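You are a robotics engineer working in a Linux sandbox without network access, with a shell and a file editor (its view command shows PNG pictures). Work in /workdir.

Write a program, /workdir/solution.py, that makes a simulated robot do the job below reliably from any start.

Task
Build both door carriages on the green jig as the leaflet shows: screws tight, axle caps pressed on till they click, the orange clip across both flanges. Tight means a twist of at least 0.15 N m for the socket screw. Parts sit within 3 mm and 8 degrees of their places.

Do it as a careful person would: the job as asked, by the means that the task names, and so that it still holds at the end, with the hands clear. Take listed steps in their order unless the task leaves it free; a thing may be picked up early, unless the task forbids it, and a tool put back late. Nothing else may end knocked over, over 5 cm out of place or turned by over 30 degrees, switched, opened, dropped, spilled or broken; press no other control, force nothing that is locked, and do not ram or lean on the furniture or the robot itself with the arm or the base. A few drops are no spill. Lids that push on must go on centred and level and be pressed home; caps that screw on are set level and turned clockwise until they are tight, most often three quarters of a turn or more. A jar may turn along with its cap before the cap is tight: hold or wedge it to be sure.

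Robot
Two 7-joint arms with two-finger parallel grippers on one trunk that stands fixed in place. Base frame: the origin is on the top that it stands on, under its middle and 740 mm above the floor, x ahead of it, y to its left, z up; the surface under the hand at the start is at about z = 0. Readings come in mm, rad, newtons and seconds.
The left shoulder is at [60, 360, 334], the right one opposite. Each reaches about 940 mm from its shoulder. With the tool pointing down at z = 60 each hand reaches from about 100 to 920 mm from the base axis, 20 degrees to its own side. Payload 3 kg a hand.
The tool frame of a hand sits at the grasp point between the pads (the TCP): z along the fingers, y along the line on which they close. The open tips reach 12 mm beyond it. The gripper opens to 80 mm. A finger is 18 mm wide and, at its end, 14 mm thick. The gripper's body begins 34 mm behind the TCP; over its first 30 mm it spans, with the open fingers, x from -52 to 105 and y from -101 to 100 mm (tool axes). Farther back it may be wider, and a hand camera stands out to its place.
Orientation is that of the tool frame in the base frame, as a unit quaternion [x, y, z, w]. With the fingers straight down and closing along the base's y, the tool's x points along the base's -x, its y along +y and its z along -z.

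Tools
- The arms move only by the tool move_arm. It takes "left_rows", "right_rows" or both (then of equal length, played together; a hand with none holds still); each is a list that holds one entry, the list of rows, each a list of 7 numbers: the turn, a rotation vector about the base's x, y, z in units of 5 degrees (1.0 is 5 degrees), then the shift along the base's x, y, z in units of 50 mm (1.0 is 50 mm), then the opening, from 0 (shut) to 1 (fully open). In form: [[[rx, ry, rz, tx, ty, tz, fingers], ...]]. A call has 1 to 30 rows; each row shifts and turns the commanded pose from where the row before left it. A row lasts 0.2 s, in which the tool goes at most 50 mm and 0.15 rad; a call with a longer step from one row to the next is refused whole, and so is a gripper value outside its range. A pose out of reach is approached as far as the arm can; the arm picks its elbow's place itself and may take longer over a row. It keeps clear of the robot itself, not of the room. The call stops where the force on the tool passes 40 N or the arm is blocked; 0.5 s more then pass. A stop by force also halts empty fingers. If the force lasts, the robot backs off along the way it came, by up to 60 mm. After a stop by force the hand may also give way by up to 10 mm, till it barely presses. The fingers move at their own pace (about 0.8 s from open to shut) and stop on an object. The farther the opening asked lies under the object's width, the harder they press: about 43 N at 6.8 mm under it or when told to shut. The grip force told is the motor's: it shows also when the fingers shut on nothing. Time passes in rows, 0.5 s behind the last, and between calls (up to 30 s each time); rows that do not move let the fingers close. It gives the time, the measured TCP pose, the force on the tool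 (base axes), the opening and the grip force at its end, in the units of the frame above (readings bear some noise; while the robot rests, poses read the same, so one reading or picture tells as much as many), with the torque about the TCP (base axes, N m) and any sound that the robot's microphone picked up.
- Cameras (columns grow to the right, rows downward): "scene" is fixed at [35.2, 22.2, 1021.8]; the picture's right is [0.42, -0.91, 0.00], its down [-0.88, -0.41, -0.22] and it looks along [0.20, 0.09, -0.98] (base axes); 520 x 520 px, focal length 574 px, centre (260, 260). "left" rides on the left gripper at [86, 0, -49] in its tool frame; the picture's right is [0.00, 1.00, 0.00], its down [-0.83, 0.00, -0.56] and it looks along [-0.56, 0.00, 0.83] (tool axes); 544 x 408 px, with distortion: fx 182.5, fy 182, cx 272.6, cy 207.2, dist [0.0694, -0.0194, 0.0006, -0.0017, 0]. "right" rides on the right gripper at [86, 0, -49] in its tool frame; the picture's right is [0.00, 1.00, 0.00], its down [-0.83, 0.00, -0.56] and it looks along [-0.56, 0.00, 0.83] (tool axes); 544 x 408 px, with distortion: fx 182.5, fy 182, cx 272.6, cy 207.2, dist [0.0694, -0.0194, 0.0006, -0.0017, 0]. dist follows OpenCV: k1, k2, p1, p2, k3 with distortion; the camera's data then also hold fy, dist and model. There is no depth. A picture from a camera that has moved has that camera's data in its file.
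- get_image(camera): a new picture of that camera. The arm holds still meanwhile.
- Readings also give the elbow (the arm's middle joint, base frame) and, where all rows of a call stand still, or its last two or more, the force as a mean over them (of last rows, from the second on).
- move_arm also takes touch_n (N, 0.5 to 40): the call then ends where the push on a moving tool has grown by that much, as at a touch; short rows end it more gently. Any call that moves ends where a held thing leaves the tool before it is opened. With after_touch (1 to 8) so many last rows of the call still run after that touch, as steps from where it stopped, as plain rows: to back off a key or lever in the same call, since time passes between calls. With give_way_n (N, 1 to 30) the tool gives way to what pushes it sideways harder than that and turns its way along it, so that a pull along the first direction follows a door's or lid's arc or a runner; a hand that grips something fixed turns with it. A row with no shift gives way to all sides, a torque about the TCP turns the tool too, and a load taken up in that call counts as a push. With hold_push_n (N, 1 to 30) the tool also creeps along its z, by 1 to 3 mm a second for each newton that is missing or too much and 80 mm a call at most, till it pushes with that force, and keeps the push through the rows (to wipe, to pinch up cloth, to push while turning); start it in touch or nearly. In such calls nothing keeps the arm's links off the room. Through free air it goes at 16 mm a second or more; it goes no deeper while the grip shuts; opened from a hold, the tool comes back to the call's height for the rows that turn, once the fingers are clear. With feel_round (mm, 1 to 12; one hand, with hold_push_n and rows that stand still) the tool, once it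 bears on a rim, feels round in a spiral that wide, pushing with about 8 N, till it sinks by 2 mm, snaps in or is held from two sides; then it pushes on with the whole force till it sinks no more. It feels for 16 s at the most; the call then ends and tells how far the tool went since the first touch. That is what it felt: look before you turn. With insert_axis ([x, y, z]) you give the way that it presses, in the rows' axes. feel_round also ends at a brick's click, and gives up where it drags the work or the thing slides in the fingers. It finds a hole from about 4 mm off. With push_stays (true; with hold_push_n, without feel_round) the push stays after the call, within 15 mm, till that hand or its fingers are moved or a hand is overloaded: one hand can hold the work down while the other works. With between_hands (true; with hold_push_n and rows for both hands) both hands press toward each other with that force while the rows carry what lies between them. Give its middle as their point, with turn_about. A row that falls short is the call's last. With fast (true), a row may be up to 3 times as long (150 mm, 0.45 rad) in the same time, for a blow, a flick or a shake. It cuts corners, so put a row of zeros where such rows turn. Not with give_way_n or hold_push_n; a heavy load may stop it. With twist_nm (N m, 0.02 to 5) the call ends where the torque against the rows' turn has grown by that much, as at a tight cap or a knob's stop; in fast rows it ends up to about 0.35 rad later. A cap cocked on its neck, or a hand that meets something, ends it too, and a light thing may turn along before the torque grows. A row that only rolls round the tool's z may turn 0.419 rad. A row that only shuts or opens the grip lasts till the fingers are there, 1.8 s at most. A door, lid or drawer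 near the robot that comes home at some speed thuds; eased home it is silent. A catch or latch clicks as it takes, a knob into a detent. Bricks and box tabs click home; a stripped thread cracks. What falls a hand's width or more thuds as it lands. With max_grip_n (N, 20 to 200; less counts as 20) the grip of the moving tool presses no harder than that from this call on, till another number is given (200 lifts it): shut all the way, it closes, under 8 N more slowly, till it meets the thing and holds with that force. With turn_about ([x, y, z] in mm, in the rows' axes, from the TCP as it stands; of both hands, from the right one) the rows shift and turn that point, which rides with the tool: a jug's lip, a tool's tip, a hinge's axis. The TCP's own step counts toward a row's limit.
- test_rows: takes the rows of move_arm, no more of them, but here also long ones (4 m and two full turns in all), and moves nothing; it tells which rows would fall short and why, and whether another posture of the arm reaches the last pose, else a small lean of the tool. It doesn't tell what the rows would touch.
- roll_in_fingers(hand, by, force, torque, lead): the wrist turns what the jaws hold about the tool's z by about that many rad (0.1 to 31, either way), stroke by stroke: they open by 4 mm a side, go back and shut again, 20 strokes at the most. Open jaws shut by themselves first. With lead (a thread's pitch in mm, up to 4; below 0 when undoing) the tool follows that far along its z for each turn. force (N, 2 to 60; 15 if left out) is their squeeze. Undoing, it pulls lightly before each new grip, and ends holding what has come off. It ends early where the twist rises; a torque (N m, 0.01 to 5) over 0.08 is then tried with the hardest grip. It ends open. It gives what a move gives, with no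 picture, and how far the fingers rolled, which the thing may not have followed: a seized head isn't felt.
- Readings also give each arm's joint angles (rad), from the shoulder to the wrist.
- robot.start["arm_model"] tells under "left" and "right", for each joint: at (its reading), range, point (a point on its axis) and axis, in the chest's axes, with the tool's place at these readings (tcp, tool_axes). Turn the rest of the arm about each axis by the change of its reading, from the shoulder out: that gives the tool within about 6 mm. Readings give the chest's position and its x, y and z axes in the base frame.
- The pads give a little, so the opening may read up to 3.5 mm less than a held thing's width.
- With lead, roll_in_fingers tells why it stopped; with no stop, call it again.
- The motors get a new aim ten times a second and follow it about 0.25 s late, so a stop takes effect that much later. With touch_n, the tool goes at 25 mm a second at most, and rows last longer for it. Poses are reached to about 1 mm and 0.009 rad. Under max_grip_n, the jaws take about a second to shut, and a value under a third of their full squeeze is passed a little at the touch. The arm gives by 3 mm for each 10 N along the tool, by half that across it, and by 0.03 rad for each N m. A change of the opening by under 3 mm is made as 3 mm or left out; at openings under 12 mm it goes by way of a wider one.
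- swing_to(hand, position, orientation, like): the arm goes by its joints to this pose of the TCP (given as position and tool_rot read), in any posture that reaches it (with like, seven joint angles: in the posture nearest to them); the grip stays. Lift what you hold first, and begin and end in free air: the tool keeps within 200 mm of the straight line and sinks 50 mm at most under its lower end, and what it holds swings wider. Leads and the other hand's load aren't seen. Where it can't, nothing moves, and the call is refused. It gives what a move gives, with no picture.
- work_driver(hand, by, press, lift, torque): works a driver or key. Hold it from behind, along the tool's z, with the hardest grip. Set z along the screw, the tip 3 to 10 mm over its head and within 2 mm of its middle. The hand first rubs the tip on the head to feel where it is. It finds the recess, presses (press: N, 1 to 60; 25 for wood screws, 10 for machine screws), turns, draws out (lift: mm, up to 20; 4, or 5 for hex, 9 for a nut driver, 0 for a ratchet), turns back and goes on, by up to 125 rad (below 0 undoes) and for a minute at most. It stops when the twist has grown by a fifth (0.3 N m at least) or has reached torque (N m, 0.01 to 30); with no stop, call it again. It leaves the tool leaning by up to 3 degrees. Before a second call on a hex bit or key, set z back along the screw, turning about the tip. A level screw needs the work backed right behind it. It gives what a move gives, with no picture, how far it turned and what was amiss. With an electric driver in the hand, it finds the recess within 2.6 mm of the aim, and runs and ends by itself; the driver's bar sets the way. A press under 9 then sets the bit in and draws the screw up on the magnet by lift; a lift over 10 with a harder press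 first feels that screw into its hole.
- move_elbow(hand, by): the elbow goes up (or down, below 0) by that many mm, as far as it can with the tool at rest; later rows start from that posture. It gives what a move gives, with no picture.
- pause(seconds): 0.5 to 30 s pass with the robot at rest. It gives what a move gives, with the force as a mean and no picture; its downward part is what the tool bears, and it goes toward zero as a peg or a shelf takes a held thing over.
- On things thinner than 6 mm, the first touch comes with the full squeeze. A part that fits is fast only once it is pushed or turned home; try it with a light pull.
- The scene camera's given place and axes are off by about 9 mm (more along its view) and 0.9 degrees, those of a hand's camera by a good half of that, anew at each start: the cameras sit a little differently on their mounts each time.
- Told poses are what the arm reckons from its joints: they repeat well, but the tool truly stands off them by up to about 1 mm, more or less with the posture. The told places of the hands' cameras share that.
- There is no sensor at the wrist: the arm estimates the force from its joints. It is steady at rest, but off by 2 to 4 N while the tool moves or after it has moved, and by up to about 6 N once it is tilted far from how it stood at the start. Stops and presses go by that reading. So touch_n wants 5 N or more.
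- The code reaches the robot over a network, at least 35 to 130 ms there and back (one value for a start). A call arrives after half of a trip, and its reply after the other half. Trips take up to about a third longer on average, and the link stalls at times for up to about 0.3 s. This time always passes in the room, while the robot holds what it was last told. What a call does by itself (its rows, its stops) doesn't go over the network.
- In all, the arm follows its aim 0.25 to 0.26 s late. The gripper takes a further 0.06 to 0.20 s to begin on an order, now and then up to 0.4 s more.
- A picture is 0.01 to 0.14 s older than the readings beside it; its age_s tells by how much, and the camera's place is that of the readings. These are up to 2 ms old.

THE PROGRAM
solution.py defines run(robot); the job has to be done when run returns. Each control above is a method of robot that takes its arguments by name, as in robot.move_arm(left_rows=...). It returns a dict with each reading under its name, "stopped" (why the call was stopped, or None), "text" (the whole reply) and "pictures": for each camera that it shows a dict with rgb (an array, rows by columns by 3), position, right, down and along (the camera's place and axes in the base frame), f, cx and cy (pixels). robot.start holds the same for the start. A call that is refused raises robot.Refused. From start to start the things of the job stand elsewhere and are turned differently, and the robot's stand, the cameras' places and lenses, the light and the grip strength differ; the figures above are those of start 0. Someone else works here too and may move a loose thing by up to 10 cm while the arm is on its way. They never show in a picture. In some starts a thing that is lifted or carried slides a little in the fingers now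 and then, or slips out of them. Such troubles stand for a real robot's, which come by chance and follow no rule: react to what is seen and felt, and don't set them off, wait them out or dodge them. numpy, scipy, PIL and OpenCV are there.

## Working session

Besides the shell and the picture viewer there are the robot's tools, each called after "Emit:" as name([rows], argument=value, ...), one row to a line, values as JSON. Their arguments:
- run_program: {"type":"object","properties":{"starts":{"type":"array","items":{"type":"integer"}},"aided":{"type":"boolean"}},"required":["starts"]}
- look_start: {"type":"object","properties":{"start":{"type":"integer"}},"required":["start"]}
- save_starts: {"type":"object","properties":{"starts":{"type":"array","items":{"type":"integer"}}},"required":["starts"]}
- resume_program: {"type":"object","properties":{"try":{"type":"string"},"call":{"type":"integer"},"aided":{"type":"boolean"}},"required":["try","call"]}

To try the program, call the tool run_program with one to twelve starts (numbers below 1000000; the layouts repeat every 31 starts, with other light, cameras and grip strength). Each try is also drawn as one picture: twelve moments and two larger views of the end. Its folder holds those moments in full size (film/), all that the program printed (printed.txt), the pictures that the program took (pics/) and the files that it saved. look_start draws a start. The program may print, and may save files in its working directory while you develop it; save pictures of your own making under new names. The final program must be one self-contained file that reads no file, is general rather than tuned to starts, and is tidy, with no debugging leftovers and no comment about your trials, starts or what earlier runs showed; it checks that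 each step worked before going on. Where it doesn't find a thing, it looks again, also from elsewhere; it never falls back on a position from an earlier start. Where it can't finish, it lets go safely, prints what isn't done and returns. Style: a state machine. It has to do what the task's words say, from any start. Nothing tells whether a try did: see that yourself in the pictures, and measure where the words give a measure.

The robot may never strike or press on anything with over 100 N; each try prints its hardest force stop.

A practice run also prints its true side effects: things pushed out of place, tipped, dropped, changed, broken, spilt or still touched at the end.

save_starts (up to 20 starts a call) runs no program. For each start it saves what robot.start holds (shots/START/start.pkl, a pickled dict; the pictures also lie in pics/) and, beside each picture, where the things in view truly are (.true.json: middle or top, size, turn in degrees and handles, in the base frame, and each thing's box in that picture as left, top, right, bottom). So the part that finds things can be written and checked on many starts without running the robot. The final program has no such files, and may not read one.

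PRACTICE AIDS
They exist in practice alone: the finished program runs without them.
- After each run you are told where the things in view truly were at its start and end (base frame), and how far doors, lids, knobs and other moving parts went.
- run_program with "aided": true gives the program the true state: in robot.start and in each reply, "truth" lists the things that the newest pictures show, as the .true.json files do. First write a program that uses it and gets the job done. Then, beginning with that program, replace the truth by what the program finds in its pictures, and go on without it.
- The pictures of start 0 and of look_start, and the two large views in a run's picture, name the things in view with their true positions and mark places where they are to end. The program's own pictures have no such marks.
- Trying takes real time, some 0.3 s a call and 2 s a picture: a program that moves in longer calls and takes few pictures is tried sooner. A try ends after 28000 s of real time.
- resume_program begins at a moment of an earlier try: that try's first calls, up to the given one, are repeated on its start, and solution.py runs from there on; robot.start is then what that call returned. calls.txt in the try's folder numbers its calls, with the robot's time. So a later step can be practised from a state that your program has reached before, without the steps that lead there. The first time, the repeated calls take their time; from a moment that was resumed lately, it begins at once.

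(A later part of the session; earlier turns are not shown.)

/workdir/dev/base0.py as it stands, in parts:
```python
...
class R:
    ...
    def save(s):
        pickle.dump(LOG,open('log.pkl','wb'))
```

View /workdir/runs/065_start416/film.png

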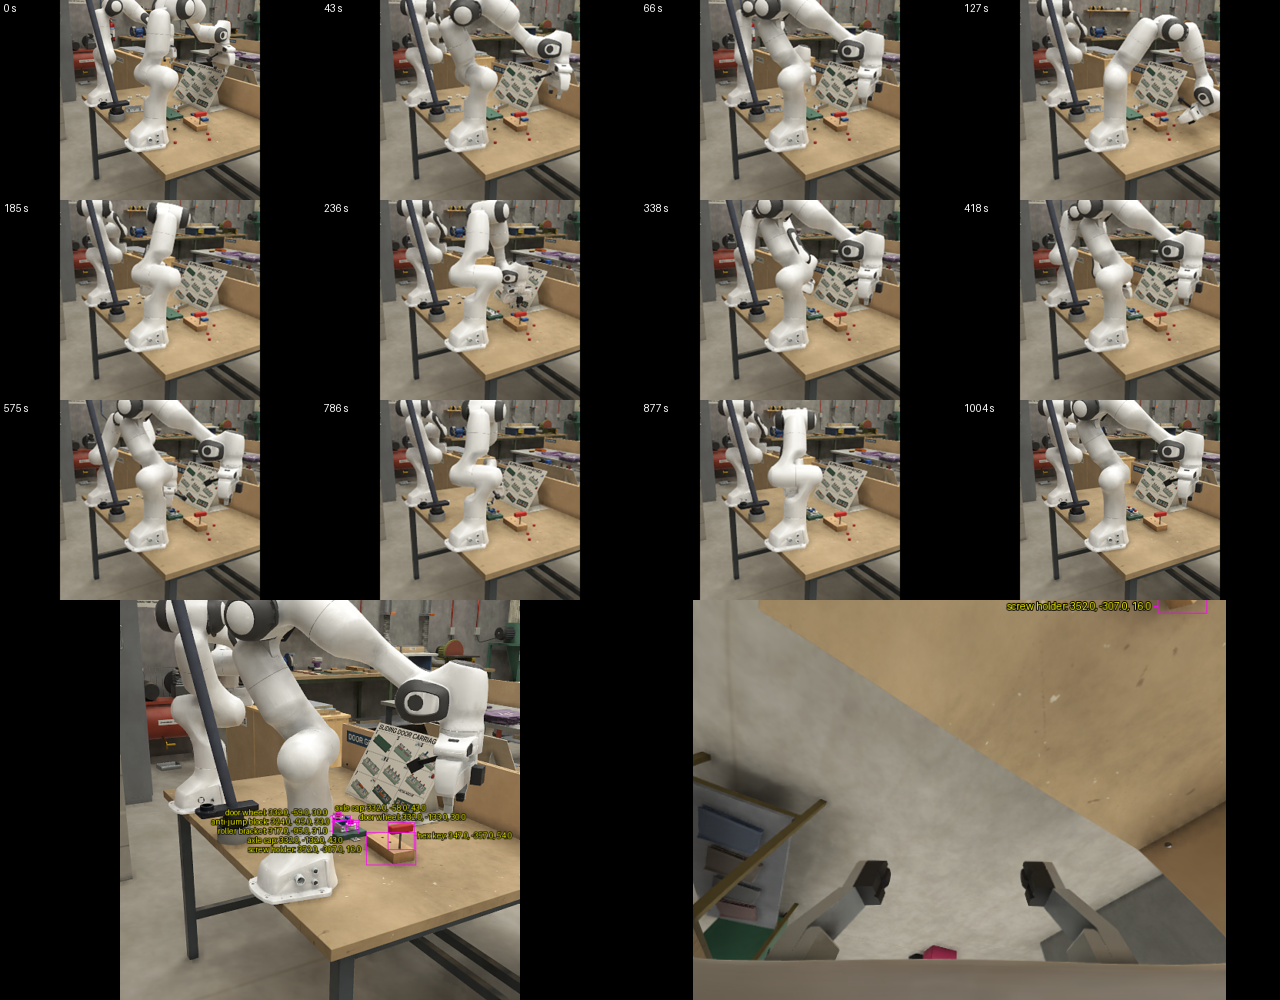

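```bash
cd /workdir; python3 - <<'E'
import glob,os
from PIL import Image, ImageDraw
fs=sorted(glob.glob('runs/065_start416/pics/*.png'),key=lambda f:int(os.path.basename(f).split('_')[0]))
print([os.path.basename(f) for f in fs[-14:]])
sel=fs[-6:]
W,H=816,612
im=Image.new('RGB',(W*2,H*3))
for i,f in enumerate(sel):
    p=Image.open(f).convert('RGB').resize((W,H),Image.LANCZOS)
    ImageDraw.Draw(p).text((5,5),os.path.basename(f),fill=(255,255,0))
    im.paste(p,((i%2)*W,(i//2)*H))
im.save('tmp/end416.png')
E
tail -20 runs/065_start416/calls.txt | cut -c1-200
```

```text
['734_right.png', '741_right.png', '745_right.png', '750_right.png', '753_right.png', '755_right.png', '763_right.png', '768_right.png', '772_right.png', '775_right.png', '778_right.png', '784_right.png', '786_right.png', '788_right.png']
720 978.1 s get_image
721 979.3 s move_arm
722 982.2 s move_arm
723 982.2 s get_image
724 983.3 s move_arm
725 984.2 s move_arm
726 984.3 s get_image
727 985.4 s move_arm
728 987.5 s move_arm
729 989.4 s move_arm
730 990.3 s move_arm
731 991.9 s move_arm
732 992.0 s get_image
733 993.9 s move_arm
734 994.0 s get_image
735 996.0 s move_arm
736 996.1 s get_image
737 1000.1 s move_arm
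738 1002.3 s swing_to
739 1004.1 s move_arm
```

View /workdir/tmp/end416.png

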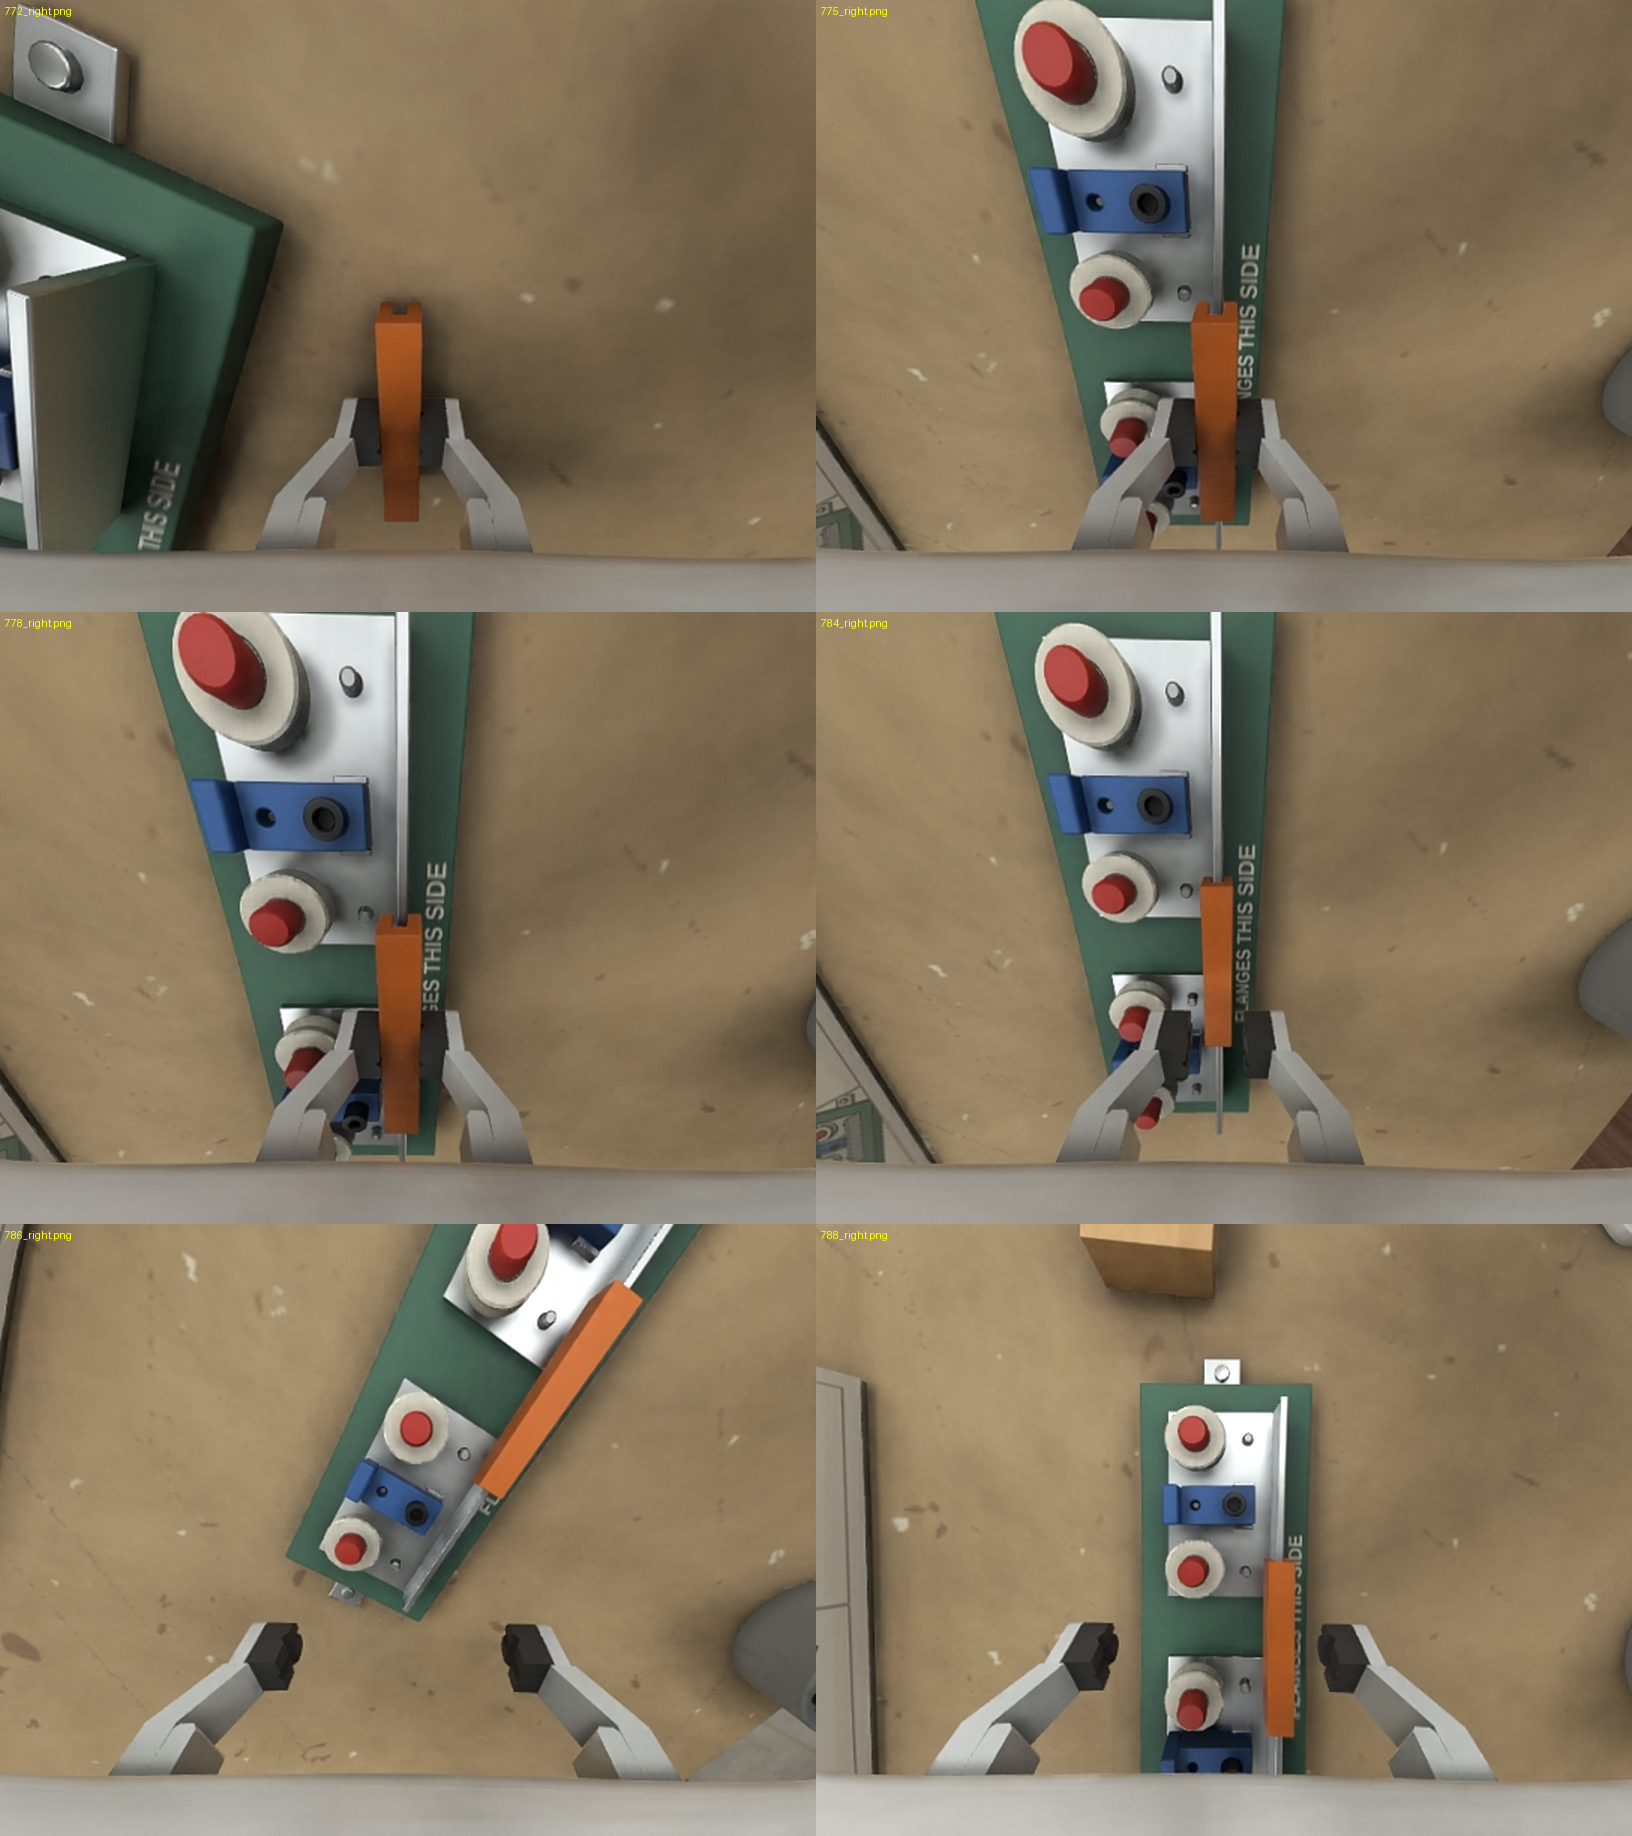

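```bash
cd /workdir; ls -t tmp | grep -i -E 'leaf|sheet|manual' | head; ls | head -30; sed -n 1,40p solution.py; grep -n -i -E 'key|leaflet' solution.py | head -20
```

```text
leaf2.py
leaf3.png
leaf17.png
leaf.py
__pycache__
dev
pics
runs
shots
solution.py
src
start0
tmp
"""Builds two sliding-door carriages on the green jig with a two-armed robot.

A state machine surveys the table with the hand cameras and then works through the leaflet: brackets,
blocks, screws, wheels, caps, clip.  Each part is looked at, picked, measured in the fingers, fitted by
touch and checked.  Lengths are in mm, forces in N, and poses are 4 x 4 matrices in the base frame.
"""
import itertools
from collections import Counter
from contextlib import contextmanager, suppress
from dataclasses import dataclass, replace
from enum import Enum, auto
from functools import cached_property

import cv2
import numpy as np
from scipy.ndimage import binary_fill_holes, maximum_filter1d
from scipy.optimize import least_squares
from scipy.spatial.transform import Rotation

cv2.setNumThreads(1)

UP = np.array([0.0, 0.0, 1.0])
LEVEL = np.eye(4)


class Trouble(Exception):
    """A step did not go as planned; the state machine looks again and retries."""


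# ---------------------------------------------------------------------------------------------- frames

def frame(x=0.0, y=0.0, z=0.0, yaw=0.0, pitch=0.0, roll=0.0):
    """Pose from a position and angles in degrees about z, then the new y, then the new x."""
    a, b, c = np.radians([yaw, pitch, roll])
    ca, sa, cb, sb, cc, sc = np.cos(a), np.sin(a), np.cos(b), np.sin(b), np.cos(c), np.sin(c)
    return np.array([[ca * cb, ca * sb * sc - sa * cc, ca * sb * cc + sa * sc, x],
                     [sa * cb, sa * sb * sc + ca * cc, sa * sb * cc - ca * sc, y],
                     [-sb, cb * sc, cb * cc, z],
                     [0.0, 0.0, 0.0, 1.0]])

3:A state machine surveys the table with the hand cameras and then works through the leaflet: brackets,
189:        self.core = max(solids, key=lambda solid: np.ptp(solid.corners, axis=0).prod()).corners.mean(0)
252:KEY = Kind('key', [Box((-10.2, -35, 81.6), (10.2, 35, 100.6))], [], 'red', 180, margin=4)
253:HOLDER = Kind('key holder', [Box((-125, -35, 0), (25, 35, 32)), Cylinder(0, 0, 3, 32, 82)], [], 'wood', margin=1)
254:LEAFLET = Kind('leaflet', [Box((0, -210, 0), (4, 210, 297))], [], 'paper', margin=6)
256:STAND = Kind('leaflet stand', [Box((5, -205, 0), (193, 205, 6)), Box((50, -190, 0), (150, 190, 100))], margin=3)
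582:        (_, pixel), yaw = max(((window.slide(posed(middle, yaw)), yaw) for yaw in near), key=lambda pair: pair[0][0])
739:    return [pose for _, pose in sorted(found, key=lambda entry: -entry[0])]
770:    found = sorted(map(fitted, starts), key=lambda seen: -seen.score)[:3]
774:    return max(found, key=lambda seen: seen.score)
904:UNSEEN_LEAFLET = Kind('unseen leaflet', [Box((0, -700, -300), (400, 700, 310))])
913:        self.fixtures = [Thing(UNSEEN, frame()), Thing(UNSEEN_LEAFLET, frame(470) @ LEAN)]
929:        """Finds the jig, the leaflet and the key in its holder; tells whether they were all there."""
930:        jig, key = find_fixture(JIG, views), find_fixture(KEY, views)
931:        leaflet = find_leaflet(views)
932:        if jig is None or leaflet is None:
941:        self.jig, upright = jig, leaflet.pose @ inverse(LEAN)
942:        self.fixtures = [leaflet, Thing(STAND, upright), Thing(WALL, frame(upright[0, 3])), Thing(TABS, jig.pose)]
943:        if key is None:
945:        near = sorted(views, key=lambda view: norm(view.eye - key.middle))[:6]
```

View /workdir/tmp/leaf17.png

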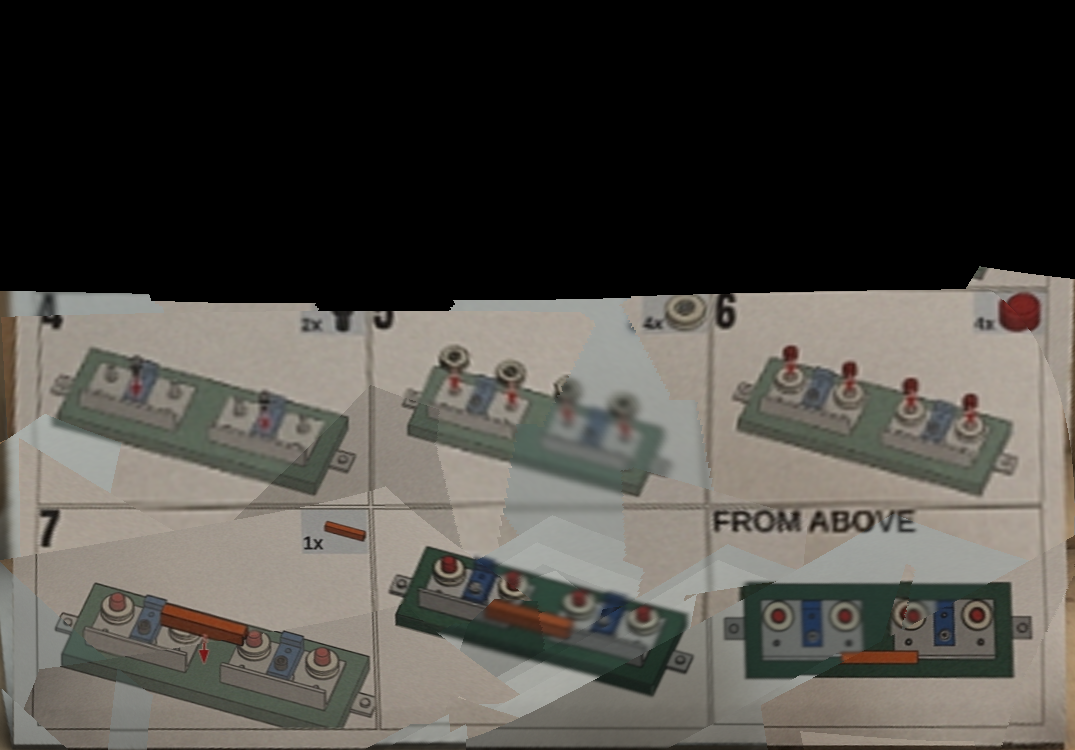

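View /workdir/tmp/leaf3.png

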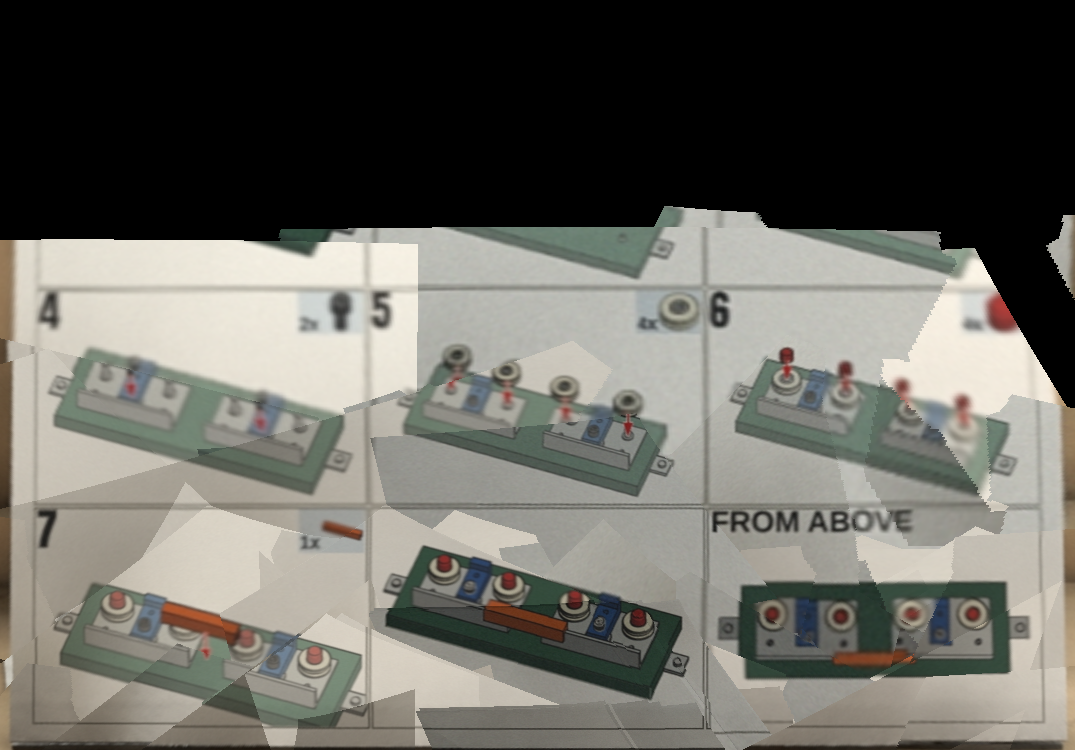

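```bash
cd /workdir; grep -n -E 'def (tighten|prove|drive|screw)|roll_in_fingers|twist_nm|TIGHT' solution.py
```

```text
2002:    TIGHTEN = auto()            # turn a screw till it is tight
2089:            return State.TIGHTEN
2414:    def tighten(self):
2445:            proofs += arm.roll(STROKE, twist_nm=TWIST if proving else 1.0) and proving
```

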